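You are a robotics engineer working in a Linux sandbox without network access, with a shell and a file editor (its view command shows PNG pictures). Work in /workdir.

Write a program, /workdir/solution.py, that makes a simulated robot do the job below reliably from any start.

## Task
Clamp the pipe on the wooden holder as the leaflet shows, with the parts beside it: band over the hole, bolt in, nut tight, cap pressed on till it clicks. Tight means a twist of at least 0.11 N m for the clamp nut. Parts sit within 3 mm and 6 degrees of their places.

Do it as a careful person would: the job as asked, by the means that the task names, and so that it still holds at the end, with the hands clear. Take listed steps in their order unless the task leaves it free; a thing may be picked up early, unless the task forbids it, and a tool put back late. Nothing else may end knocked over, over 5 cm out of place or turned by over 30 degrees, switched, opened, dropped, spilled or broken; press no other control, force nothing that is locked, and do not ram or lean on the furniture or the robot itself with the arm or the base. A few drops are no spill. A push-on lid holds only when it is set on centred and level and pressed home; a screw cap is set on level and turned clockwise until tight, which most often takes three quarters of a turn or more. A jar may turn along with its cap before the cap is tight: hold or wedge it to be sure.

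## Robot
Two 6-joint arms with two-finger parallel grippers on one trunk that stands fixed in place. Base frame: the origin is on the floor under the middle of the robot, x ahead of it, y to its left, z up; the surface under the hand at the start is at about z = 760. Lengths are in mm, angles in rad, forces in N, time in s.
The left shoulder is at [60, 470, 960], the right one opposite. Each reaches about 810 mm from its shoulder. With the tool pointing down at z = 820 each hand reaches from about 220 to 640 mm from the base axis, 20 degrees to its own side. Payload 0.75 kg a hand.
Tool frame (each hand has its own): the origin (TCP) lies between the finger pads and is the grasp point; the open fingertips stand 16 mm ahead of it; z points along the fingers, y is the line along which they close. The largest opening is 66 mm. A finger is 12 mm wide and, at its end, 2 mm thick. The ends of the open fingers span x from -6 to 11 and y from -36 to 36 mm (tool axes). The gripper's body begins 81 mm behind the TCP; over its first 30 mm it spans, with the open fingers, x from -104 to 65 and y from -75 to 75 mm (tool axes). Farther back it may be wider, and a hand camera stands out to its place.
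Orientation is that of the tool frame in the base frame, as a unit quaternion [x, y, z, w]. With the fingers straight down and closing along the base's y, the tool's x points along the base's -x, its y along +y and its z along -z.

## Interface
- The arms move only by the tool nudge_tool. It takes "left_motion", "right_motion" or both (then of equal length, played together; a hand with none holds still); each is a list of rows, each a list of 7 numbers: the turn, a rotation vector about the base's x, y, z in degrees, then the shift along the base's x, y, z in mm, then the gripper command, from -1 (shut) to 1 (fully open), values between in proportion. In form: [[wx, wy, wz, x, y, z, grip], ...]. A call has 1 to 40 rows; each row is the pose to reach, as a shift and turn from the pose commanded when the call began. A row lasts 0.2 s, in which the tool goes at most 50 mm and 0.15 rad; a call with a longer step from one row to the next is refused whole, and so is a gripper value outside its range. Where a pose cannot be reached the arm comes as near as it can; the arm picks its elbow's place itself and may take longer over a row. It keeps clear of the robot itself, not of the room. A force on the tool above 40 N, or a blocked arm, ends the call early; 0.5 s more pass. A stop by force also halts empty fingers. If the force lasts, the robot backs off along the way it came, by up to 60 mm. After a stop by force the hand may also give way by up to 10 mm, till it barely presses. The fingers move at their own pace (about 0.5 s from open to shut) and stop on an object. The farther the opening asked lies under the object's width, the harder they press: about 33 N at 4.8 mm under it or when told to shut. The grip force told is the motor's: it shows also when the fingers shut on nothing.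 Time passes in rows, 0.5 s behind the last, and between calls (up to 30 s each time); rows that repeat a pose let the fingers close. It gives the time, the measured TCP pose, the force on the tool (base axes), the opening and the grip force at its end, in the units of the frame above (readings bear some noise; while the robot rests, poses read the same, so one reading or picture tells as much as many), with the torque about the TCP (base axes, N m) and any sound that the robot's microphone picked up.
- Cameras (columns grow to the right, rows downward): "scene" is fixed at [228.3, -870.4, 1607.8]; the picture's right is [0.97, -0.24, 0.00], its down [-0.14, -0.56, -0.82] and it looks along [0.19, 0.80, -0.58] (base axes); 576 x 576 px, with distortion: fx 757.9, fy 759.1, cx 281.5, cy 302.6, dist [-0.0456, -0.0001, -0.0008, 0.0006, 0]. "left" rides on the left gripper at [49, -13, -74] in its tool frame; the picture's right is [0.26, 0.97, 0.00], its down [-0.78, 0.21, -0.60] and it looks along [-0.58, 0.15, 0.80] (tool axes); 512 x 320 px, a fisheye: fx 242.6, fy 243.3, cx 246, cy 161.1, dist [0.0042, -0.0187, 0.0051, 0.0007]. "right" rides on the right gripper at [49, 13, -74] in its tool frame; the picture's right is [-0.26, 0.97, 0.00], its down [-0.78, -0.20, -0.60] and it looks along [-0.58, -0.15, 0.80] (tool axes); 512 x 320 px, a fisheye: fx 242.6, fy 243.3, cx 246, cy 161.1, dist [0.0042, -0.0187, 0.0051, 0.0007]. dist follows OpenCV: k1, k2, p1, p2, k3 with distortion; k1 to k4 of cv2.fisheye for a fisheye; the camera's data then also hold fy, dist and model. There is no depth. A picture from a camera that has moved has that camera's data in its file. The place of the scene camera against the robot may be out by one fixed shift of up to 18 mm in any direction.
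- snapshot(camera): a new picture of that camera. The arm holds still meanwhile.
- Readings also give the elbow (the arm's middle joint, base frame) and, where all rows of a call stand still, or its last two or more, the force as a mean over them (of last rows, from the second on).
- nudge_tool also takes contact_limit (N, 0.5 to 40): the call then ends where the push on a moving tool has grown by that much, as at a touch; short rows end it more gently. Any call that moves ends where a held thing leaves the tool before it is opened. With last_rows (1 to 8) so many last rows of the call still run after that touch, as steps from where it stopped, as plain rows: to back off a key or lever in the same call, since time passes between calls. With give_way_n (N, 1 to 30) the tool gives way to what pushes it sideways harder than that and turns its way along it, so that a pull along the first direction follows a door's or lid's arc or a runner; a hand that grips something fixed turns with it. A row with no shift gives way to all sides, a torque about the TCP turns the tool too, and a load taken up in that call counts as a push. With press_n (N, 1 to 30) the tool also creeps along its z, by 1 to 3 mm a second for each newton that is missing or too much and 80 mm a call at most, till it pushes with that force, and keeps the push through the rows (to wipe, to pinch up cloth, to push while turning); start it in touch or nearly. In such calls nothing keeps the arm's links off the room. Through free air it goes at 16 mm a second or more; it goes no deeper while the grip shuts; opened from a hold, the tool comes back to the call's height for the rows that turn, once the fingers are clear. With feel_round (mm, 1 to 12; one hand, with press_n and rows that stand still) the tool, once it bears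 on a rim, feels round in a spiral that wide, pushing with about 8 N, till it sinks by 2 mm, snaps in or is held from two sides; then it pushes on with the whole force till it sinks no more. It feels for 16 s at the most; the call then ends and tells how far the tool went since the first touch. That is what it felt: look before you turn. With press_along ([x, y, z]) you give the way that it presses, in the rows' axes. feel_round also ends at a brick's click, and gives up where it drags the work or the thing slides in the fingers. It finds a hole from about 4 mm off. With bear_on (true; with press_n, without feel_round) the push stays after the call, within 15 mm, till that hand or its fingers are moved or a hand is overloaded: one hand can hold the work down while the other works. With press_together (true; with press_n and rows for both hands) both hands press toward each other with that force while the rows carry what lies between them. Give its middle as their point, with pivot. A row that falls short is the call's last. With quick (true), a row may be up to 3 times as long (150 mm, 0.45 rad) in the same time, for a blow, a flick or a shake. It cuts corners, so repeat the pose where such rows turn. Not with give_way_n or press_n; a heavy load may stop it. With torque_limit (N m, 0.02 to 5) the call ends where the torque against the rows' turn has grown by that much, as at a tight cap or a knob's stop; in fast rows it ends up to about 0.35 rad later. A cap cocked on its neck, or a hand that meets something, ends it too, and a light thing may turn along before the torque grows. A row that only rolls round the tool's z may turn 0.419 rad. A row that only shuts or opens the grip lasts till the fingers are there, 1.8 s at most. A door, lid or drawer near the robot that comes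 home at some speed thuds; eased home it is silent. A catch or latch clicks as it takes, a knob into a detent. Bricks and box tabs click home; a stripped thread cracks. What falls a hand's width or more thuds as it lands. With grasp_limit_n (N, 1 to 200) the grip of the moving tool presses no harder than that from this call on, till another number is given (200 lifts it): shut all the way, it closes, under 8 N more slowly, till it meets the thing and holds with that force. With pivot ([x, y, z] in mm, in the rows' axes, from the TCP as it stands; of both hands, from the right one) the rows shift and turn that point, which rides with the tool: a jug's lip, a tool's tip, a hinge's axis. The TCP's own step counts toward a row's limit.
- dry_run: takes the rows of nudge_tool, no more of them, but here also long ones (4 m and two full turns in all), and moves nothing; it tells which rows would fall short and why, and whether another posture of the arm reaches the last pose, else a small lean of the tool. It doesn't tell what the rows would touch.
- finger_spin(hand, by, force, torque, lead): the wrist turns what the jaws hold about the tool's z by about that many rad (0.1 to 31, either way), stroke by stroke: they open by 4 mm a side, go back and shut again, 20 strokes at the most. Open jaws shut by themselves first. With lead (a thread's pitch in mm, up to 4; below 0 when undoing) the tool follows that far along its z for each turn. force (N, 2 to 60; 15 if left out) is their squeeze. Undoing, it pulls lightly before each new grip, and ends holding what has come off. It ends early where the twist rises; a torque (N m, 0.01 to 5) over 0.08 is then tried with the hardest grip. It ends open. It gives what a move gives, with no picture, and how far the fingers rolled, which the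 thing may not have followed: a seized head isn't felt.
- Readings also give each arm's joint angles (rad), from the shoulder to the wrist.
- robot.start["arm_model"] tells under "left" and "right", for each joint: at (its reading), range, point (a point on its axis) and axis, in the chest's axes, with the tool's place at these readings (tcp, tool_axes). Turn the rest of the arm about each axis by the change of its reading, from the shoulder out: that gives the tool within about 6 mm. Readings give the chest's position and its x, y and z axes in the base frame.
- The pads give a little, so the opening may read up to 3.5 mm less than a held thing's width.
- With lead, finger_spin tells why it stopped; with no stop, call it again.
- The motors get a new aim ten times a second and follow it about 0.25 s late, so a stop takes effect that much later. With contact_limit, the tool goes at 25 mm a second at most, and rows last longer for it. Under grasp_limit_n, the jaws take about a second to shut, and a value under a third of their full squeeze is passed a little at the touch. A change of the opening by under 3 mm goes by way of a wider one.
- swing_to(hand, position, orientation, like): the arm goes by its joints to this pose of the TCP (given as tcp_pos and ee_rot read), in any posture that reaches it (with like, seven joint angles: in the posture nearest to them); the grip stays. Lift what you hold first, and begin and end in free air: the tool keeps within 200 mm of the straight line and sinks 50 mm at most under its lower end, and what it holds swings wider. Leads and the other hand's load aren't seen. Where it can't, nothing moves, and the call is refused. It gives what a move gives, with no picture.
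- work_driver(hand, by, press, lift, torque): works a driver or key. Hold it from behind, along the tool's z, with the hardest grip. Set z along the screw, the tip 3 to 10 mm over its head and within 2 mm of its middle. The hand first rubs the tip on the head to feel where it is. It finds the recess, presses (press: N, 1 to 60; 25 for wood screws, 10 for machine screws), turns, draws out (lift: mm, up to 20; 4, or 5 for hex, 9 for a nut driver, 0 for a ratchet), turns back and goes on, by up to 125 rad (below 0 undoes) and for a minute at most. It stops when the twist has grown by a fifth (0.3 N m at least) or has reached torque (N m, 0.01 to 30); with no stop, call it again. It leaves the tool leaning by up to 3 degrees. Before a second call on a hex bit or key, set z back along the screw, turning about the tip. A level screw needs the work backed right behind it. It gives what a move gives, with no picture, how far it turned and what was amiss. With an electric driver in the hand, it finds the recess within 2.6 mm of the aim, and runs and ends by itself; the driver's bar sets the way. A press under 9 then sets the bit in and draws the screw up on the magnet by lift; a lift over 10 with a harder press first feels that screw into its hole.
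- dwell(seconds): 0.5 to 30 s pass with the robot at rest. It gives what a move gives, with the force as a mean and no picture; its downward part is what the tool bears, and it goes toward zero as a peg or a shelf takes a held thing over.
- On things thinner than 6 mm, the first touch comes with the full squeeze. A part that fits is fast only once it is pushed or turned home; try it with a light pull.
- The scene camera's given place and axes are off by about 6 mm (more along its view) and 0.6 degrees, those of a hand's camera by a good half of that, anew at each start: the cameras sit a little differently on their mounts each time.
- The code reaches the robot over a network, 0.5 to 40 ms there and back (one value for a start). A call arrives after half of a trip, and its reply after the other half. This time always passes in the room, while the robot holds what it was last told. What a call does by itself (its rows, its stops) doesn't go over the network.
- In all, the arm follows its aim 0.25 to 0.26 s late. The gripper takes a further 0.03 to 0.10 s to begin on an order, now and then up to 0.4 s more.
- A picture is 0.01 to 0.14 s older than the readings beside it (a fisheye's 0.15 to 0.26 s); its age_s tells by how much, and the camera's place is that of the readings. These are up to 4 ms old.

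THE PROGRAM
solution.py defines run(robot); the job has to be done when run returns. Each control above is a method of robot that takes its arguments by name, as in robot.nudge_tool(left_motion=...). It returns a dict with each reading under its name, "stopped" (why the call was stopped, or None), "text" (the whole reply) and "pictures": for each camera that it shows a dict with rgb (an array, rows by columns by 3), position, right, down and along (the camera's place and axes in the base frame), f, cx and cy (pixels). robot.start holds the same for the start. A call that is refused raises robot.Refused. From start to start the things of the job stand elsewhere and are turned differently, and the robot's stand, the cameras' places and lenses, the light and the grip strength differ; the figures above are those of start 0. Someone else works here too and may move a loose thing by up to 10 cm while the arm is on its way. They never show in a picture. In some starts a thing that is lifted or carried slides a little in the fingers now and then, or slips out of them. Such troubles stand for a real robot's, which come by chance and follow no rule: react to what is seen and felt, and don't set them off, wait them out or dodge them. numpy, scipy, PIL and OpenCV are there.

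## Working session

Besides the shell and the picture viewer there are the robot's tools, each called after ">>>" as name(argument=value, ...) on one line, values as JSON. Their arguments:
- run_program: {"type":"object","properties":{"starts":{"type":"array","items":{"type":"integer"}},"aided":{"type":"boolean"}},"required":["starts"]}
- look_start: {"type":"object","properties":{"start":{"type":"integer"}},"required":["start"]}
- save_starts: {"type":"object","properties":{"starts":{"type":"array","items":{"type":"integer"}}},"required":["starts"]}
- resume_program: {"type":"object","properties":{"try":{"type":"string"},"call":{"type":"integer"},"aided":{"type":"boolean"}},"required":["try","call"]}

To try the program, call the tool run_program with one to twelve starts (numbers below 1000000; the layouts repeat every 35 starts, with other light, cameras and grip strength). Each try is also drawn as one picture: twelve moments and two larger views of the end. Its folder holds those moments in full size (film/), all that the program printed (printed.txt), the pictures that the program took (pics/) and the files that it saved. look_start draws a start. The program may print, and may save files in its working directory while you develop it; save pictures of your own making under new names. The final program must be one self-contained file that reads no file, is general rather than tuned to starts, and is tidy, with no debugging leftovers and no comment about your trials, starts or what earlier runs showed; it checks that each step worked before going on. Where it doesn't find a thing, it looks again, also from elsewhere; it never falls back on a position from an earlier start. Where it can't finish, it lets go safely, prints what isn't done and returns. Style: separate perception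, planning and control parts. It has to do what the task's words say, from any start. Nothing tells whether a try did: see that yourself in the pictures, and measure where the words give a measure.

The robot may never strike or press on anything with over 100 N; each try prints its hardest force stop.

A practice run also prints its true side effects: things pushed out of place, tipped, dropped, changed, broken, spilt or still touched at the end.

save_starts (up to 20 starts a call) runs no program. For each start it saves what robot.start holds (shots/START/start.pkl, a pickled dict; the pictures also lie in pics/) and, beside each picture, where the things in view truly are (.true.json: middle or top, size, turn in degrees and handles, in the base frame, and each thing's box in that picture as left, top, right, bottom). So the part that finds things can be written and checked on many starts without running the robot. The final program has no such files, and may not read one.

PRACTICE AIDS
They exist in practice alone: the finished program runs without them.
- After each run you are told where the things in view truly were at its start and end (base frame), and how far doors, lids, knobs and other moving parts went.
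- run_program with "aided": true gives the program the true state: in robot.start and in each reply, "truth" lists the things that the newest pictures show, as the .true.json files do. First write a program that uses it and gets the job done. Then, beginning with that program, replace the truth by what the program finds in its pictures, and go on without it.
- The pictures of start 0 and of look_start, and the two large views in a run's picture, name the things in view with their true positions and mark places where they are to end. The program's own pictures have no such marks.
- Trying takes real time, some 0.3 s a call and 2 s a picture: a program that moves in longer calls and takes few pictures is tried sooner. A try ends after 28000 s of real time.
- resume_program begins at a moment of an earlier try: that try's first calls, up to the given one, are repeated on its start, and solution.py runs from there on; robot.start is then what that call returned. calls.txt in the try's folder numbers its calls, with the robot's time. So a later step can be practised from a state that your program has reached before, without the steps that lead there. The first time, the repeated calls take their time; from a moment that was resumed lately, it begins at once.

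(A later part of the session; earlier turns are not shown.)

```bash
cd /workdir && cat src/k_control.py src/m_handling.py
```

```text
# ======================================================================================
# Control: one arm
# ======================================================================================

SCATTER = np.array([2.7, 2.9, 3.9, 0, 0, 0]) * 1e-3      # how surely a big joint stops where it should
STIFFNESS = np.array([72, 360, 430, 108, 144, 27]) * 1e3   # N mm a radian
MOST_LEAD = 0.13   # a joint that trails its aim by much more counts as blocked
BIG = np.array([1, 1, 1, 0, 0, 0])
ROLL = np.eye(6)[5]
SWING = 0.62       # how far a leaning hand swings round a nut, either way
OPEN_GAP = 66.0
FINGERTIPS = TIP_Z * Z


class Trouble(Exception):
    """A step did not work."""


class Lost(Trouble):
    """A thing is not where a hand could get at it."""


def sag(q):
    """How far gravity pulls the joints from their aims."""
    upper, fore = np.sin(q[1] + 0.196), np.sin(q[1] + q[2])
    hand = fore * np.cos(q[4]) + np.cos(q[1] + q[2]) * np.cos(q[3]) * np.sin(q[4])
    return np.array([0, 16.3 * upper + 11.4 * fore + 0.6 * hand, 10.6 * fore + 6.7 * hand, 0, 0, 0]) * 1e-3


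def play(q):
    """By how much each aim must lead before friction lets its joint move."""
    return np.array([4.7, 2.06 + 520 * abs(sag(q)[1]), 7.2, 1.5, 0.5, 5]) * 1e-3


class Arm:
    """Moves one arm; poses are true poses of the tool in the base frame.

    The joints are springs with friction: aim is where the motors were last sent, and target is
    where the joints were meant to get by that.
    """

    def __init__(self, robot, belief, side):
        self.robot, self.belief, self.side = robot, belief, side
        self.reply, self.heard, self.holding, self.partner = robot.start, '', None, None
        self.grip = float(np.clip(2 * self.gap / OPEN_GAP - 1, -1, 1))
        picture = Picture(robot.start['pictures'][side])
        belief.add_arm(side, self._read(), inverse(forward(side, self._read())) @ picture.told)
        self._anchor(DOWN)

    @property
    def q(self):
        return self.belief.joints[self.side]

    @property
    def lead(self):
        """How far the joints' springs are wound."""
        return self.aim + sag(self.q) - self.q

    @property
    def tool(self):
        return self.belief.at(self.side)

    @property
    def gap(self):
        return self.reply[self.side + '_finger_gap']

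    @property
    def twist(self):
        """The torque with which the wrist turns clockwise, in N m."""
        return -self.tool[:3, 2] @ self.reply[self.side + '_moment']

    def _read(self):
        """The joint angles, refined by the finer reading of the tool's place."""
        q = joints_of(self.side, self.reply)
        tool, _, motion = chain(self.side, q)
        rate = motion[:3] - skew(tool[:3, 3]) @ motion[3:]
        miss = self.reply[self.side + '_tcp_pos'] - tool[:3, 3]
        return q + rate.T @ np.linalg.solve(rate @ rate.T + 200 ** 2 * np.eye(3), miss)

    def _anchor(self, rot=None):
        """At the start and after a stop, the motors hold the arm where it stands."""
        told = forward(self.side, self.q - sag(self.q))
        self.aim = solve(self.side, pose(told[:3, 3] - 2 * Z, told[:3, :3] if rot is None else rot))
        self.target = self.q

    def notice(self, reply):
        self.reply = reply
        self.belief.moved(self.side, self._read())

    def _send(self, aims, **options):
        """Plays joint aims as rows; tells whether they all ran."""
        steps = [self.aim]
        for aim in np.maximum(aims, (-9, -9, STRAIGHTEST, -9, -9, -9)):
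            way = twist_of(inverse(forward(self.side, steps[-1])) @ forward(self.side, aim))
            n = int(max(np.linalg.norm(way[:3]) / 42, np.linalg.norm(way[3:]) / 0.14)) + 1
            steps += list(np.linspace(steps[-1], aim, n + 1)[1:])
        for first in range(0, len(steps) - 1, 40):
            start, *tools = (forward(self.side, aim) for aim in steps[first:first + 41])
            rows = [np.r_[rotvec_of(tool[:3, :3] @ start[:3, :3].T) / DEG, tool[:3, 3] - start[:3, 3],
                          self.grip].tolist() for tool in tools]
            try:
                reply = self.robot.nudge_tool(**{self.side + '_motion': rows}, **options)
            except self.robot.Refused as refusal:
                raise Trouble(f'a move was refused: {refusal}') from refusal
            self.aim = steps[first + len(rows)]
            self.notice(reply)
            self.partner.notice(reply)
            self.heard += str(reply.get('heard') or '')
            if reply['stopped']:
                self._anchor()
                break
        if self.holding and (self.gap < 3 or 'left the tool' in (reply['stopped'] or '')):
            name = self.unhand()
            self.belief.drop(name)
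            raise Trouble(f'the {name} slipped out of the fingers')
        return not reply['stopped']

    def unhand(self):
        """The held part moves with the hand no longer; tells its name."""
        name, self.holding = self.holding, None
        self.belief.hang(name, 'holder')
        return name

    def follow(self, path, rest=0, touching=False, force=np.zeros(3)):
        """Goes through joint readings, leading each joint by the play of its friction.

        A force is added to what the hand exerts anyway; it keeps a sliding part from binding.
        """
        before = last = self.target if touching else self.q
        wound = self._wound(force, apply(self.tool, FINGERTIPS))
        lead, aims = np.clip(self.aim + sag(last) - last, -play(last), play(last)), []
        for q in path:
            lead = lead + (np.sign(q - last) * play(q) - lead) * np.minimum(1, np.abs(q - last) / 0.002)
            lead = np.where(q == last, 0, lead)
            last = self.target = q
            aims.append(q + lead + wound - sag(q))
        ran = self._send(aims + aims[-1:] * rest)
        if ran and not touching:
            driven = BIG * (np.abs(lead) > 0.85 * play(last)) * (np.abs(self.q - before) > 0.004)
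            self._learn(driven * np.clip(last - self.q, -0.006, 0.006))
        return ran

    def _learn(self, short):
        """Joints that fall short in free air hint that the aim is not quite where it is reckoned."""
        wrist, reckoned = (chain(self.side, self.aim - share * short)[1][3] for share in (0.15, 0))
        self.aim = solve(self.side, pose(wrist - reckoned) @ forward(self.side, self.aim))

    def line(self, goals, pace=20.0, rest=0, touching=False, **how):
        """Goes straight to a pose, or through several, by pace mm a row."""
        tools = [self.belief.tool_at(self.side, self.target) if touching else self.tool]
        for goal in np.reshape(goals, (-1, 4, 4)):
            start = tools[-1]
            way = twist_of(inverse(start) @ goal)
            n = int(max(np.linalg.norm(way[:3]), 120 * np.linalg.norm(way[3:])) / pace) + 1
            tools += [slerp(start, goal, (k + 1) / n) for k in range(n)]
        path = self.belief.joints_for(self.side, tools[1:])
        path[:, 5] = np.unwrap(np.r_[self.q[5], path[:, 5]])[1:].clip(-3.1, 3.1)
        return self.follow(path, rest, touching, **how)

    def _rate(self, spot):
        """How a point that rides with the tool moves with the joints, and how the tool turns."""
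        motion = chain(self.side, self.q + self.belief.values[self.side + ' arm'])[2]
        return np.vstack([motion[:3] - skew(spot) @ motion[3:], motion[3:]])

    def _wound(self, force, spot):
        """How far the joints' springs are wound when the hand exerts a force at a spot."""
        return self._rate(spot)[:3].T @ force / STIFFNESS

    def miss(self, goal, point=FINGERTIPS):
        """The shift that a point of the tool still lacks, and the turn."""
        tool = self.tool
        return np.r_[apply(goal, point) - apply(tool, point), rotvec_of(goal[:3, :3] @ tool[:3, :3].T)]

    def step(self, goal, within=1.0, point=FINGERTIPS, pace=12.0, rest=0):
        """Goes a short way, sparing the big joints where the wrist will do.

        within tells how much a miss matters along x, y and z.
        """
        weights = np.r_[np.ones(3) / within, np.full(3, 30.0)]
        way = self.miss(goal, point)
        miss, rate = weights * way, weights[:, None] * self._rate(apply(self.tool, point))
        options = []
        for used in itertools.product((0, 1), (0, 1), (0, 1), [1], [1], [1]):
            moves = rate * used
            step = np.linalg.solve(moves.T @ moves + 8 ** 2 * np.eye(6), moves.T @ miss) * used
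            options.append((np.sum((miss - rate @ step) ** 2) + np.sum((moves * SCATTER) ** 2), step))
        step = min(options, key=lambda option: option[0])[1]
        step += BIG * np.sign(step) * np.clip(np.sign(step) * self.lead - play(self.q), 0, 0.006)
        n = int(max(np.linalg.norm(way[:3]) / pace, np.abs(step).sum() / 0.08)) + 1
        self.target = self.q
        return self.follow(np.linspace(self.q, self.q + step, n + 1)[1:], rest, True)

    def settle(self, goal, within=1.0, point=FINGERTIPS, tries=7):
        """Steps toward a pose till it is reached within so many mm; tells whether it was."""
        for attempt in range(tries + 1):
            miss = self.miss(goal, point)
            if np.linalg.norm(np.r_[miss[:3] / within, 12 * miss[3:]]) < 1 + 0.12 * attempt:
                return True
            if attempt == tries or not self.step(goal, within, point):
                break
        return False

    def shove(self, goal, within, point=FINGERTIPS, most=(0.5, 3, 0)):
        """Settles a hand that slides something, adding up to most mm that friction kept back of a step."""
        extra = np.zeros(3)
        for _ in range(4):
            if np.all(np.abs(self.miss(goal, point)[:3]) < within):
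                return
            self.step(pose(extra) @ goal, (1, 1, 1.5), point, 2, rest=1)
            miss = self.miss(goal, point)[:3]
            extra = np.clip(miss + extra * (extra * miss > 0), np.negative(most), most)

    def slack(self):
        """The aim at which the joints are unwound, so that the hand stays where it is."""
        self.target = self.q
        return self.q - sag(self.q) + (1 - BIG) * np.clip(self.lead, -0.003, 0.003)

    def roll(self, angle, pivot, pace=0.13, unwind=True, sway=0.0, **options):
        """Turns the downward hand clockwise round a point of it; tells whether it went all the way.

        Only the wrist moves, and near the middle of its range the waist too, by sway times as much.
        """
        start = np.where(ROLL, self.aim, self.slack()) if unwind else self.aim
        first = self.tool
        wrist = np.linalg.inv(self._rate(apply(first, pivot))[[0, 1, 5], 3:])
        angles = np.linspace(0, angle, int(abs(angle) / pace) + 2)[1:]
        aims = start + np.outer(angles, ROLL)
        aims[:, 0] += sway * (np.clip(aims[:, 5], -SWING, SWING) - np.clip(start[5], -SWING, SWING))
        for (aim, turned), _ in itertools.product(zip(aims, angles), range(3)):
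            tool = self.belief.tool_at(self.side, self.q + aim - start)
            short = wrap(heading_of(first) - turned - heading_of(tool))
            aim[3:] += wrist @ np.r_[apply(first - tool, pivot)[:2], short]
        self.target = self.target + aims[-1] - start
        aims[:, 0] += unwind * np.sign(aims[:, 0] - start[0]) * play(start)[0]
        return self._send(aims, **options)

    def push(self, force, spot):
        """Winds the joints so that the hand presses with this force where it bears on something."""
        wound = self._wound(force, spot)
        lead = np.clip(wound + np.clip(wound, -play(self.q), play(self.q)), -MOST_LEAD, MOST_LEAD)
        self.target = self.q
        return self._send(np.linspace(self.aim, self.q + lead - sag(self.q), 7)[1:])

    def relax(self):
        self._send([self.slack()] * 2)

    def set_gap(self, gap, rows=2):
        self.grip = float(np.clip(2 * gap / OPEN_GAP - 1, -1, 1))
        if not self._send([self.slack()] * rows):
            self._send([self.slack()] * rows)
        return self.gap

# ======================================================================================
# Control: moving, taking and setting down
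# ======================================================================================

SURE = {'band': 0.3, 'bolt': 0.37, 'nut': 0.36, 'cap': 0.34}   # the support that leaves no doubt of a part
CLEAR, FAINT = 0.8, 0.6   # the shares of it that a part has in fair light, and in shade or glare


class Hands:
    """Both arms with their cameras, and what they do with any part."""

    def __init__(self, robot):
        self.robot, self.belief = robot, Belief()
        self.arms = {side: Arm(robot, self.belief, side) for side in SIDES}
        for side in SIDES:
            self.arms[side].partner = self.arms[other_side(side)]
        self.eyes = Eyes(robot, self.belief, self.arms)
        self.planner = Planner(self.belief, self.arms)
        self.chooser = Chooser(self.belief, self.planner)

    def go(self, side, goal):
        if not self.arms[side].follow(self.planner.route(side, goal), rest=2):
            raise Trouble(f'the {side} arm was stopped on its way')

    def park(self, side):
        home = pose((290, 340 if side == 'left' else -330, 1040), DOWN)
        if np.linalg.norm(self.arms[side].miss(home)[:3]) > 40:
            self.go(side, home)

    def make_way(self, side, tools):
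        """Books these poses for an arm, and parks the other one if it is near them."""
        other = other_side(side)
        self.planner.booked = {side: list(self.belief.joints_for(side, tools)), other: []}
        if self.planner.room(other, self.arms[other].tool, ignore=BULK)[0] < 30:
            self.park(other)

    def view(self, side, point, distance, **way):
        """Brings a camera to where it sees a point; tells whether there is such a place."""
        if self.arms[side].gap < OPEN_GAP - 8:
            self.arms[side].set_gap(OPEN_GAP, 1)
        goal = self.planner.view(side, point, distance, **way)
        if goal is not None:
            self.go(side, goal)
        return goal is not None

    def sure(self, name):
        """The support that leaves no doubt of a loose part; less of a lying bolt's shape is known."""
        return SURE[name] * (0.8 if name == 'bolt' and self.belief.at(name)[2, 2] < 0.5 else 1)

    def sight(self, side, name, share):
        """Takes aim at a part; tells whether it is still there."""
        picture = self.eyes.picture(side)
        if name not in self.belief.mounted:
            return self.eyes.see(picture, name, share * self.sure(name))
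        return self.eyes.see(picture, 'holder') + self.eyes.see(picture, name)

    def pick(self, side, name, grasp, share):
        """Closes a hand on a part; tells whether the part was still there."""
        arm, belief = self.arms[side], self.belief

        def goal(back=0.0):
            return pose(0.5 * back * Z) @ belief.at(name) @ grasp.at @ pose(-0.5 * back * Z)

        self.make_way(side, [goal(70), goal()])
        arm.set_gap(grasp.opening + 12, 1)
        self.go(side, goal(70))
        for back in (28, 10):
            if not self.sight(side, name, share):
                self.back_off(side)
                return False
            arm.line(goal(back), 12, rest=1)
        arm.set_gap(grasp.opening, 1)
        self.sight(side, name, share)
        arm.settle(goal(8), (1.5, 1.5, 4))
        arm.step(goal(1), (1, 1, 2), pace=3, rest=1)
        arm.settle(goal(), (1.4, 1.4, 1.0), tries=5)
        if abs(arm.set_gap(0, 3) + 0.5 - grasp.width) > 3:
            arm.set_gap(grasp.opening)
            self.back_off(side)
            return False
        arm.holding = name
        belief.hang(name, side)
        belief.loosen(name, spread(1.0, 2.0))
        return True

    def lift(self, side):
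        arm = self.arms[side]
        arm.line(pose(35 * Z) @ arm.tool, 9, rest=2)
        self.check_hold(side)

    def check_hold(self, side):
        self.eyes.see_held([self.eyes.picture(side)], self.arms[side].holding)

    def let_go(self, side, opening):
        arm = self.arms[side]
        arm.relax()
        self.belief.loosen(arm.unhand(), spread(0.8, 2.0))
        arm.set_gap(opening)

    def back_off(self, side, way=45.0):
        arm = self.arms[side]
        arm.line(pose(0.5 * way * Z) @ arm.tool @ pose(-0.5 * way * Z), 8, rest=1)

    def held_at(self, side, at):
        """The tool's pose that brings the held part to a pose."""
        return at @ self.belief.at(side, self.arms[side].holding)

    def put_down(self, side, at):
        arm, name = self.arms[side], self.arms[side].holding
        self.make_way(side, [self.held_at(side, at)])
        self.go(side, self.held_at(side, pose(25 * Z) @ at))
        self.check_hold(side)
        arm.line(self.held_at(side, pose(7 * Z) @ at), 6, rest=1)
        arm.settle(self.held_at(side, pose(6 * Z) @ at), 3)
        for _ in range(3):
            above = self.belief.at(name)[2, 3] - at[2, 3]
            if above < 0.3:
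                break
            arm.line(pose(-(above + 2) * Z) @ arm.tool, 2, touching=True, rest=1)
        self.let_go(side, arm.gap + 14)
        self.eyes.on_table(name, pose(np.r_[self.belief.at(name)[:2, 3], at[2, 3]], at[:3, :3]), 2, 3)
        self.back_off(side)

    def lay_aside(self, side):
        """Sets down what a hand holds wherever there is room."""
        name = self.arms[side].holding
        at = self.chooser.free_place(side, name, self.arms[side].gap)
        if at is None:
            raise Trouble(f'there is no place to set the {name} down')
        self.put_down(side, at)
```

```bash
cd /workdir && cat src/d_kinematics.py src/h_plan.py src/i_grasp.py
```

```text
# ======================================================================================
# Geometry of the arms
# ======================================================================================

SIDES = ('left', 'right')
SHOULDERS = {'left': np.array([60.0, 470, 960]), 'right': np.array([60.0, -470, 960])}
UPPER_ARM, FOREARM, HAND = np.array([59.55, 0, 300]), 300.0, 199.7
STRAIGHTEST = 0.42   # the elbow is never told to go straighter
JOINT_LOW = np.array([-2.9, -1.7, 0.53, -2.2, 0.15, -2.95])
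JOINT_HIGH = np.array([2.9, 1.195, 2.75, 2.2, 2.1, 2.95])
DOWN = np.diag([-1.0, 1.0, -1.0])


def other_side(side):
    return SIDES[1 - SIDES.index(side)]


def joints_of(side, reply):
    """The six joint angles of a reply, signed alike for both arms."""
    q = np.array(reply[side + '_joint angles'], float)[[0, 1, 3, 4, 5, 6]]
    return q * (-1, 1, 1, -1, 1, -1) if side == 'left' else q


def chain(side, q):
    """The tool's pose, the joints' places, and each joint's motion as (shift, turn) columns."""
    at, rot, places, axes = SHOULDERS[side], np.eye(3), [], []
    for angle, axis, link in zip(q, (Z, Y, Y, Z, Y, Z),
                                 (0 * Z, UPPER_ARM, FOREARM * Z, 0 * Z, 0 * Z, HAND * Z)):
        places.append(at)
        axes.append(rot @ axis)
        rot = rot @ turn(axis * angle)
        at = at + rot @ link
    return pose(at, rot), np.array(places), np.hstack([np.cross(places, axes), axes]).T


def forward(side, q):
    return chain(side, q)[0]


def solve(side, tools):
    """Joint angles for one tool pose or a stack of them; beyond reach, the nearest."""
    tools = np.asarray(tools)
    rot = tools[..., :3, :3]
    x, y, z = np.moveaxis(tools[..., :3, 3] - HAND * rot[..., 2] - SHOULDERS[side], -1, 0)
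    waist, out = np.arctan2(y, x), np.hypot(x, y)
    upper, skewed = np.linalg.norm(UPPER_ARM), np.arctan2(UPPER_ARM[0], UPPER_ARM[2])
    bend = np.arccos(np.clip((out ** 2 + z ** 2 - upper ** 2 - FOREARM ** 2)
                             / (2 * upper * FOREARM), -1, np.cos(STRAIGHTEST - skewed)))
    lean = np.arctan2(out, z) - np.arctan2(FOREARM * np.sin(bend), upper + FOREARM * np.cos(bend))
    c, s, cw, sw = np.cos(lean + bend), np.sin(lean + bend), np.cos(waist), np.sin(waist)
    forearm = np.array([[cw * c, sw * c, -s], [-sw, cw, 0 * c], [cw * s, sw * s, c]])
    m = np.moveaxis(forearm, (0, 1), (-2, -1)) @ rot
    return np.stack([waist, lean - skewed, bend + skewed, np.arctan2(m[..., 1, 2], m[..., 0, 2]),
                     np.arccos(np.clip(m[..., 2, 2], -1, 1)),
                     np.arctan2(m[..., 2, 1], -m[..., 2, 0])], -1)


def heading_of(tool):
    """How far a downward hand is turned from DOWN, counterclockwise."""
    return np.arctan2(-tool[0, 1], tool[1, 1])


def joint_room(q):
    """How far the nearest joint is from the end of its useful range; below 0 out of reach."""
    return np.minimum(q - JOINT_LOW, JOINT_HIGH - q).min(-1)

# ======================================================================================
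# Planning: what is in the way, routes, and places to look from
# ======================================================================================

def balls(radius, *spans):
    """Balls (x, y, z, radius) on a grid; each span is a value or (first, last, count)."""
    grid = np.meshgrid(*(np.linspace(*s) if np.ndim(s) else s for s in spans))
    return np.c_[np.reshape(grid, (3, -1)).T, np.full(grid[0].size, radius)]


BULK = {
    'holder': np.vstack([balls(14, 0, (-66, 150, 16), PIPE_Z),
                         balls(9, (-52, -29, 3), (-20, 20, 4), BLOCK_Z - 9),
                         balls(9, (-54, 27, 6), (-102, 142, 16), 9),
                         balls(11, (-20, 20, 3), (78, 128, 2), 28)]),
    'leaflet': np.vstack([balls(22, x, (-134, 134, 10), z) for x, z in (
        (-52, 8), (-37, 33), (-23, 58), (-8, 83), (6, 108), (21, 134), (38, 168), (-10, 8), (25, 8),
        (58, 8), (50, 60), (45, 115))]),
    'band': np.vstack([balls(16, 0, (-26, 26, 5), 0), balls(8, (-41, -20, 3), (-8, 8, 3), 0)]),
    'bolt': np.vstack([balls(10, 0, 0, 1), balls(5.5, 0, 0, (12, 25, 3))]),
    'nut': balls(8.3, 0, 0, 1.5),
    'cap': balls(17.5, 0, 0, (4, 12, 2)),
    'socket': balls(10.5, 0, 0, (5, 56, 6)),
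}
HAND_BULK = np.vstack([balls(32, 0, (-30, 30, 2), -10), balls(58, (-60, 25, 3), 0, -105),
                       balls(52, 0, (-40, 40, 2), -85), balls(58, 0, 0, -160)])


def hand_boxes(side, gap):
    """The hand as boxes in the tool frame: their middles and half sizes."""
    g, c = gap / 2, -13 if side == 'left' else 13
    spans = [((-32, 32), (-75, 75), (-115, -78)), ((-104, -30), (-32, 32), (-140, -81)),
             ((30, 66), (c - 19, c + 19), (-115, -66)), ((-38, 38), (-38, 38), (-235, -110))]
    for x, (inner, outer), z in (
            ((-4, 10), (0, 6), (7, TIP_Z)), ((-7.5, 12), (0, 11), (-3, 7)), ((-14, 16), (0, 18), (-20, -3)),
            ((-21, 21), (2, 26), (-38, -20)), ((-26, 21), (4, 16), (-54, -38)),
            ((-11, 25), (16, 37), (-54, -38)), ((-28, 26), (5, 44), (-80, -54))):
        spans += [(x, (g + inner, g + outer), z), (x, (-g - outer, -g - inner), z)]
    spans = np.array(spans, float)
    return spans.mean(2), (spans[..., 1] - spans[..., 0]) / 2


def easy_bearing(side, target):
    """The direction, in degrees, in which an arm looks at a point with least strain."""
    return 0.7 * np.arctan2(*(target - SHOULDERS[side])[1::-1]) / DEG


class Planner:
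    """Answers where an arm can go, from the belief."""

    def __init__(self, belief, arms):
        self.belief, self.arms = belief, arms
        self.booked = {side: [] for side in SIDES}   # postures that an arm is about to take

    def obstacles(self, side, ignore=()):
        belief, other = self.belief, other_side(side)
        found = [np.c_[apply(belief.at(name), bulk[:, :3]), bulk[:, 3]]
                 for name, bulk in BULK.items()
                 if name in belief.known and name not in ignore and belief.parents[name] != side]
        for q in [] if 'arm' in ignore else [belief.joints[other], *self.booked[other]]:
            tool, places, _ = chain(other, q)
            limbs = np.vstack([along_line(a, b, 50)[0] for a, b in zip(places[1:3], places[2:4])])
            found += [np.c_[apply(tool, HAND_BULK[:, :3]), HAND_BULK[:, 3]],
                      np.c_[limbs, np.full(len(limbs), 65)]]
        return np.vstack(found)

    def height(self, side, tools, gap):
        """How far the hand is over the table; the fingertips are allowed close to it."""
        middles, halves = hand_boxes(side, gap)
        up = tools[..., 2, :3]
        heights = tools[..., 2, 3:] + up @ middles.T - np.abs(up) @ halves.T - TABLE_Z
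        return np.where(middles[:, 2] < -20, heights, 3.5 * heights + 9).min(-1)

    def room(self, side, tools, gap=None, ignore=()):
        """The least distance of the hand from the table and all things, for each pose."""
        tools, gap = np.reshape(tools, (-1, 4, 4)), self.arms[side].gap if gap is None else gap
        middles, halves = hand_boxes(side, gap)
        least = self.height(side, tools, gap)
        things = self.obstacles(side, ignore)
        for i, tool in enumerate(tools):
            local = (things[:, :3] - tool[:3, 3]) @ tool[:3, :3]
            near = np.abs(local + (20, 0, 105)).max(1) < 190 + things[:, 3]
            if near.any():
                outside = np.maximum(np.abs(local[near, None] - middles) - halves, 0)
                least[i] = min(least[i], (np.sqrt((outside ** 2).sum(2)).min(1) - things[near, 3]).min())
        return least

    def load_room(self, side, tools):
        """The same for what the hand holds."""
        name = self.arms[side].holding
        if not name:
            return np.full(len(tools), np.inf)
        bulk, things = BULK[name], self.obstacles(side)
        local = apply(self.belief.at(name, side), bulk[:, :3])
        least = []
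        for tool in tools:
            points = apply(tool, local)
            apart = np.linalg.norm(points[:, None] - things[:, :3], axis=2) - things[:, 3]
            least.append((np.minimum(apart.min(1), points[:, 2] - TABLE_Z) - bulk[:, 3]).min())
        return np.array(least)

    def _sweep(self, side, a, b):
        way = np.linalg.norm(forward(side, a)[:3, 3] - forward(side, b)[:3, 3])
        pace = 16 if self.arms[side].holding else 28
        n = int(max(way / pace, np.abs(b - a).sum() / 0.14, np.linalg.norm(b[:3] - a[:3]) / 0.06)) + 1
        return list(np.linspace(a, b, n + 1)[1:])

    def _low_ways(self, side, start, end):
        """Stops on ways that keep a load close over the table, so that it cannot fall far."""
        belief, name = self.belief, self.arms[side].holding
        local = apply(belief.at(name, side), BULK[name][:, :3])
        first, last = (belief.tool_at(side, q)[:3, 3] for q in (start, end))
        across = unit(np.cross(last - first, Z))
        across *= np.copysign(1, across[0])
        heights, ways = np.arange(42, 140, 12), []
        for beside, late in itertools.product((0, 45, -45, 90, -90), (3, 0.7)):   # when the hand turns
            tools = []
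            for s in (0.22, 0.5, 0.78):
                tool = pose(first + s * (last - first) + beside * across,
                            belief.tool_at(side, start + s ** late * (end - start))[:3, :3])
                bottom = (apply(tool, local)[:, 2] - BULK[name][:, 3]).min() - TABLE_Z
                tools += [pose((height - bottom) * Z) @ tool for height in heights]
            room = np.minimum(self.room(side, tools), self.load_room(side, tools)).reshape(3, -1)
            for margin in (19, 32, 50):
                lowest = (room > np.minimum(margin, room.max(1, keepdims=True) - 1)).argmax(1)
                ways.append((heights[lowest].mean() + max(0.12 * beside, -0.3 * beside) - 4 * late,
                             [tools[k * len(heights) + i] for k, i in enumerate(lowest)]))
        return [stops for _, stops in sorted(ways, key=lambda way: way[0])]

    def _spare(self, side, ends, path, margin, height):
        """By how much a path keeps its margin to all things and its height; less will do near its ends."""
        tools = np.array(ends + [self.belief.tool_at(side, q) for q in path])
        room = np.minimum(self.room(side, tools), self.load_room(side, tools))
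        wanted = np.min([np.full(len(tools), margin)] + [
            room[i] - 2 + 0.2 * np.linalg.norm(tools[:, :3, 3] - tools[i, :3, 3], axis=1) for i in (0, 1)], 0)
        tips = (tools @ (0, 0, TIP_Z, 1))[:, :3]
        floor = np.min([np.full(len(tools), TABLE_Z + height)] + [
            tips[i, 2] - 12 + 0.6 * np.linalg.norm(tips[:, :2] - tips[i, :2], axis=1) for i in (0, 1)], 0)
        return min((room - wanted).min(), 0.3 * (tips[:, 2] - floor).min())

    def route(self, side, goal):
        """Joint readings that lead to a pose, over or round the things where the direct way is tight."""
        belief, start = self.belief, self.belief.joints[side]
        end, ends = belief.joints_for(side, goal), [belief.at(side), goal]
        ways = [([], 22, 85)] + [
            ([pose((-back, 0, max(35, height - t[2, 3]))) @ t for t in ends], 22, 85)
            for height, back in ((0, 0), (880, 0), (930, 0), (930, 60), (990, 60), (990, 140))]
        if self.arms[side].holding:
            ways[:0] = [(stops, 17, 30) for stops in self._low_ways(side, start, end)]
        best = (-np.inf, None)
        for stops, margin, height in ways:
            stops = [start, *(np.clip(belief.joints_for(side, t), JOINT_LOW, JOINT_HIGH) for t in stops), end]
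            path = sum((self._sweep(side, a, b) for a, b in zip(stops, stops[1:])), [])
            spare = self._spare(side, ends, path, margin, height)
            if spare >= 0:
                return path
            best = max(best, (spare, path), key=lambda option: option[0])
        return best[1]

    def view(self, side, target, distance, bearing, dip, stiffness=1.0, over=30.0):
        """A pose from which the camera sees a point, as near the wanted way as can be."""
        belief, rng = self.belief, np.random.default_rng(1)
        off = rng.standard_normal((500, 4)) * rng.uniform(0.1, 1, (500, 1)) * (45, 20, 18, 0.6)
        off[:, 3] = np.abs(off[:, 3])
        dips = np.clip(dip + off[:, 1], 10, 88)
        rot = Rotation.from_euler('ZYX', np.c_[bearing + off[:, 0], dips, off[:, 2]], True).as_matrix()
        cameras = np.tile(np.eye(4), (len(off), 1, 1))
        cameras[:, :3, :3] = rot @ np.array([Y, Z, X]).T
        cameras[:, :3, 3] = target - rot[..., 0] * distance * (1 + off[:, 3:])
        tools = cameras @ belief.at(side, side + ' camera')
        cost = ((off / (40 / stiffness, 20 / stiffness, 25, 0.25)) ** 2).sum(1)
        q = belief.joints_for(side, tools)
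        cost[(joint_room(q) < 0.02) | (np.abs(q[:, 3]) > 1.7) | (tools[:, 2, 3] < TABLE_Z + over)] = np.inf
        other = other_side(side)
        in_way = hand_solids(self.arms[other].gap)
        for i in np.argsort(cost)[:np.isfinite(cost).sum()]:
            spot, eye = apply(belief.at(None, other), [target, cameras[i, :3, 3]])
            if self.room(side, tools[i])[0] > 25 \
                    and not any(solid.hides(spot[None], eye, 0)[0] for solid in in_way):
                return tools[i]
        return None

# ======================================================================================
# Planning: how each part is held, and which arm does the work
# ======================================================================================

DETOUR = 3.0       # what setting a part down on the way is held to cost
BOLT_GRIP = 23.8   # the fingertips end this far up the bolt, so that they pass over the upper lug
BOLT_PAD = np.array([2.5, 0, TIP_Z])
NUT_PAD = np.array([2.8, 0, TIP_Z - 2.2])   # the middle of the pads' ends; off it, a twisted nut creeps out


class Grasp:
    """The tool's pose in a part's frame, given by the point of the pads that meets a spot."""

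    def __init__(self, spot, rot, pad, width, cost, works=True):
        self.at, self.cost, self.works = pose(spot - rot @ pad, rot), cost, works
        self.width, self.opening = width, width + 14


def band_grasps():
    for end, lean, roll, flip in itertools.product((-1, 1), (0, 12, 24, 34), (-11, -3, 6), (-1, 1)):
        rot = turn(-Y * roll * DEG) @ turn(-X * end * lean * DEG) @ turn(Z * flip * np.pi / 2) @ DOWN
        yield Grasp(Y * end * 23, rot, (1.5, 0, 10.5), 31.5,
                    ((lean - 20) / 25) ** 2 + ((roll + 8) / 16) ** 2 + 0.5 * (flip != end))
    for lean in (20, 32, 42):
        yield Grasp(X * -23, turn(-Y * lean * DEG) @ DOWN, (2, 0, 11), 29.2, 6, works=False)


def bolt_grasps():
    for yaw, lean in itertools.product((0, 22, 45, 68), (0, 7, 14, 21)):
        rot = turn(Z * yaw * DEG) @ turn(-Y * lean * DEG) @ DOWN
        yield Grasp(Z * BOLT_GRIP, rot, BOLT_PAD, 8.7, (lean / 9) ** 2 + 0.3 * (yaw > 0))
    for yaw, lean in itertools.product((0, -17, 17), (50, 60, 80, 101, 120, -80, -101, -120)):
        rot = turn(Z * yaw * DEG) @ turn(-Y * lean * DEG) @ DOWN
        yield Grasp(Z * 18, rot, (2.5, 0, TIP_Z - (2 if yaw else 3)), 8.7, 8 if yaw else 5, works=False)


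def nut_grasps():
    for lean in (0, 4, 8, 12, 22, 32):
        yield Grasp(Z * 5, turn(-Y * lean * DEG) @ DOWN, (2.5, 0, TIP_Z - 3.2), 14.0,
                    (lean / 5) ** 2 if lean < 20 else 4, works=lean < 20)
    for askew, lean in itertools.product((-20, 20), (0, 12)):
        yield Grasp(Z * 5, turn(Z * askew * DEG) @ turn(-Y * lean * DEG) @ DOWN,
                    (2.5, 0, TIP_Z - 3.2), 15.0, 5, works=False)
    for lean in (48, 53):   # across its corners, to lay down a nut that stands on its side
        yield Grasp(Z * 5, turn(Z * np.pi / 2) @ turn(-Y * lean * DEG) @ DOWN, (4.5, 0, TIP_Z - 2.2), 15.2, 12,
                    works=False)


def cap_grasps():
    for lean in (-140, -105, -90, -70, -50, -40, -30, -22, 0, 22, 30, 38, 50, 70, 90, 105):
        yield Grasp(Z * (17 if abs(lean) < 60 else 15), turn(Y * lean * DEG) @ DOWN, (1.5, 0, 8), 33.0,
                    min(((abs(lean) - 25) / 20) ** 2, 2.5), works=abs(lean) < 120)


def turns(count):
    return np.array([spin(Z, 2 * np.pi * k / count) for k in range(count)])


GRASPS = {'band': list(band_grasps()), 'bolt': list(bolt_grasps()), 'nut': list(nut_grasps()),
          'cap': list(cap_grasps())}
ALIKE = {'band': turns(1), 'bolt': turns(4), 'cap': turns(24),
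         'nut': np.vstack([turns(6), pose(NUT_H * Z) @ spin(X, np.pi) @ turns(6)])}
ALIKE_AT_WORK = dict(ALIKE, nut=turns(24))
NOSES = {'band': 13, 'cap': 19}   # by how many degrees a mouth is tipped down to be hooked over the pipe
WORK = {   # where each part goes on the holder, from the start of its way to its place
    'band': [on_pipe('band', -12, 2, NOSES['band']), pose((0, -60, PIPE_Z)), ON_PIPE],
    'bolt': [pose(p) for p in ((-64, -40, 45), (-45, -40, 41), (-40, 28, 42), (BOLT_X, 0, BOLT_Z))],
    'nut': [pose((BOLT_X, 0, z)) for z in (BOLT_Z + BOLT_H + 8, NUT_SEAT)],
    'cap': [on_pipe('cap', -12, 2, NOSES['cap']), on_pipe('cap', CAP_DEPTH)],
}


class Chooser:
    """Chooses arms, grasps, and places on the table where a part can be taken anew."""

    def __init__(self, belief, planner):
        self.belief, self.planner = belief, planner
        self.bare = None   # tells how far places are from anything but bare table

    def strain(self, side, tools):
        """How awkward poses are for an arm: stretched, twisted, or out of reach."""
        q = solve(side, tools)
        waist, shoulder, elbow, twist, wrist, roll = np.moveaxis(q, -1, 0)
        cost = (twist / 1.2) ** 2 + ((roll - 0.5 * waist) / 2.2) ** 2 + sum(
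            np.maximum(0, over) ** 2 for over in ((shoulder - 0.95) / 0.1, (1.0 - elbow) / 0.3, (0.6 - wrist) / 0.15))
        beyond = np.maximum(0, -joint_room(q))
        return np.where(beyond > 0.08, np.inf, cost + 150 * beyond)

    def best_turn(self, side, name, grasp, places, alike, ignore):
        """The (cost, turn) of the part that suits the arm best at all of these places."""
        tools = np.asarray(places)[None] @ alike[:, None] @ grasp.at
        costs = self.strain(side, tools).max(1)
        costs[self.planner.height(side, tools, grasp.opening).min(1) < 1.5] = np.inf
        best = (np.inf, None)
        for i in np.argsort(costs):
            if costs[i] >= best[0]:
                break
            room = self.planner.room(side, tools[i], grasp.opening, (name, 'arm', *ignore)).min()
            if room > -2.5:
                crowding = (max(0, 14 - room) / 7) ** 2 + 3 * max(0, 2 - room)
                best = min(best, (costs[i] + crowding, alike[i]), key=lambda b: b[0])
        return best

    def at_work(self, side, name, grasp):
        if not grasp.works:
            return np.inf, None
        ignore = ('band', 'bolt', 'holder') if name in ('bolt', 'nut') else ()
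        return self.best_turn(side, name, grasp, self.belief.at('holder') @ WORK[name],
                              ALIKE_AT_WORK[name], ignore)

    def at_rest(self, side, name, grasp, at):
        return self.best_turn(side, name, grasp, [at, pose(30 * Z) @ at], ALIKE[name], ())

    def free_spots(self, name):
        """Places on bare table with room all round, and what their crowding costs."""
        holder = self.belief.at('holder')[:3, 3]
        spots = holder + [(x, y, 0) for x in range(-180, 121, 30) for y in range(-360, 151, 30)]
        things = self.planner.obstacles('left', (name, 'arm'))
        things = things[things[:, 2] < TABLE_Z + 70]
        size = np.linalg.norm(BULK[name][:, :2], axis=1).max() + 8
        room = (np.linalg.norm(spots[:, None, :2] - things[:, :2], axis=2) - things[:, 3]).min(1) - size
        bare = self.bare(spots[:, :2])
        crowding = (np.maximum(0, np.array([60 - room, 55 - bare]) / 25) ** 2).sum(0) + 8 * (room < 20)
        free = (room > 20 - 0.4 * size) & (bare > size)
        return spots[free, :2], crowding[free]

    def rough_costs(self, side, name, grasp, spots):
        """The strain of a hold for each resting pose on each spot, whatever may be near."""
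        tools = np.array(resting_poses(name, 0, 0))[:, None] @ ALIKE[name] @ grasp.at
        costs = np.full((len(tools), len(spots)), np.inf)
        for way, alike in np.argwhere(self.planner.height(side, tools, grasp.opening) > 1.5):
            placed = np.tile(tools[way, alike], (len(spots), 1, 1))
            placed[:, :2, 3] += spots
            costs[way] = np.minimum(costs[way], self.strain(side, placed))
        return costs.T.ravel()

    def as_held(self, side, name, width):
        at = self.belief.at(side, name)
        return Grasp(at[:3, 3], at[:3, :3], np.zeros(3), width, 0)

    def turn_at_work(self, side, name, grasp):
        """How a held part is best turned at its place; None if it sits badly in the fingers."""
        held = self.as_held(side, name, grasp.width)
        if name == 'bolt' and not -1.6 < apply(held.at, BOLT_PAD)[2] - BOLT_GRIP < 3.6:
            return None
        turn_of_part = self.at_work(side, name, held)[1]
        off = twist_of(inverse(grasp.at) @ held.at)
        if turn_of_part is None and np.linalg.norm(off[:3]) < 5 and np.linalg.norm(off[3:]) < 10 * DEG:
            return self.at_work(side, name, grasp)[1]
        return turn_of_part

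    def turn_as_mounted(self, name):
        """How a part that is on the holder already is turned against its place."""
        rot = WORK[name][-1][:3, :3].T @ self.belief.at(name, 'holder')[:3, :3]
        return max(ALIKE_AT_WORK[name], key=lambda alike: np.sum(alike[:3, :3] * rot))

    def free_place(self, side, name, width):
        """A pose on bare table at which a hand can set down the part that it holds, or None."""
        grasp, (spots, crowding) = self.as_held(side, name, width), self.free_spots(name)
        poses = [at for spot in spots for at in resting_poses(name, *spot)]
        if not poses:
            return None
        unusual = [4 * (way > 0) for way, (_, count) in enumerate(RESTS[name]) for _ in range(count)]
        costs = self.rough_costs(side, name, grasp, spots) + np.add.outer(crowding, unusual).ravel()
        for i in np.argsort(costs)[:40]:
            cost, alike = self.at_rest(side, name, grasp, poses[i])
            if np.isfinite(cost):
                return poses[i] @ alike
        return None

    def plan(self, name, direct=False):
        """(side, grasp, turn, stop); stop is a pose to set the part down at first, or None."""
        holds = [(side, name, grasp) for side in SIDES for grasp in GRASPS[name]]
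        takes = [self.at_rest(*hold, self.belief.at(name)) for hold in holds]
        own = np.array([hold[2].cost for hold in holds])
        first = np.array([cost for cost, _ in takes]) + 0.3 * own
        last = np.array([self.at_work(*hold)[0] for hold in holds]) + 0.7 * own
        best, stop = (first + last).argmin(), None
        total = first[best] + last[best]
        if not direct and not total < first.min() + last.min() + DETOUR:
            total, best, stop = self.detour(holds, first, last, own)
        if np.isfinite(total):
            return holds[best][0], holds[best][2], takes[best][1], stop

    def detour(self, holds, first, last, own):
        """The cheapest chain of holds with up to two stops; its links are checked as needed."""
        name = holds[0][1]
        spots, crowding = self.free_spots(name)
        poses = [at for spot in spots for at in resting_poses(name, *spot)]
        if not poses:
            return (first + last).min(), (first + last).argmin(), None
        costs = np.array([self.rough_costs(*hold, spots) for hold in holds])
        extra, checked = DETOUR + np.repeat(crowding, len(poses) // len(spots)), {}
        unsure = np.full(costs.shape, 0.02)   # unchecked links get dearer, so that the search comes to an end
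        for _ in range(300):
            to_go, chains = last, [[] for _ in holds]
            for _ in range(2):
                taking = costs + (to_go + 0.3 * own)[:, None]
                taker = taking.argmin(0)
                laying = 0.6 * costs + taking.min(0) + extra
                chains = [[(hold, at), (taker[at], at)] + chains[taker[at]]
                          if laying[hold, at] < to_go[hold] else chains[hold]
                          for hold, at in enumerate(laying.argmin(1))]
                to_go = np.minimum(to_go, laying.min(1))
            best = (first + to_go).argmin()
            unchecked = [link for link in chains[best] if link not in checked]
            if not unchecked:
                links = chains[best][:1]
                return first[best] + to_go[best], best, next((poses[k[1]] @ checked[k] for k in links), None)
            for link in unchecked:
                costs[link], checked[link] = self.at_rest(*holds[link[0]], poses[link[1]])
                unsure[link] = 0
            costs += unsure
        return (first + last).min(), (first + last).argmin(), None
```

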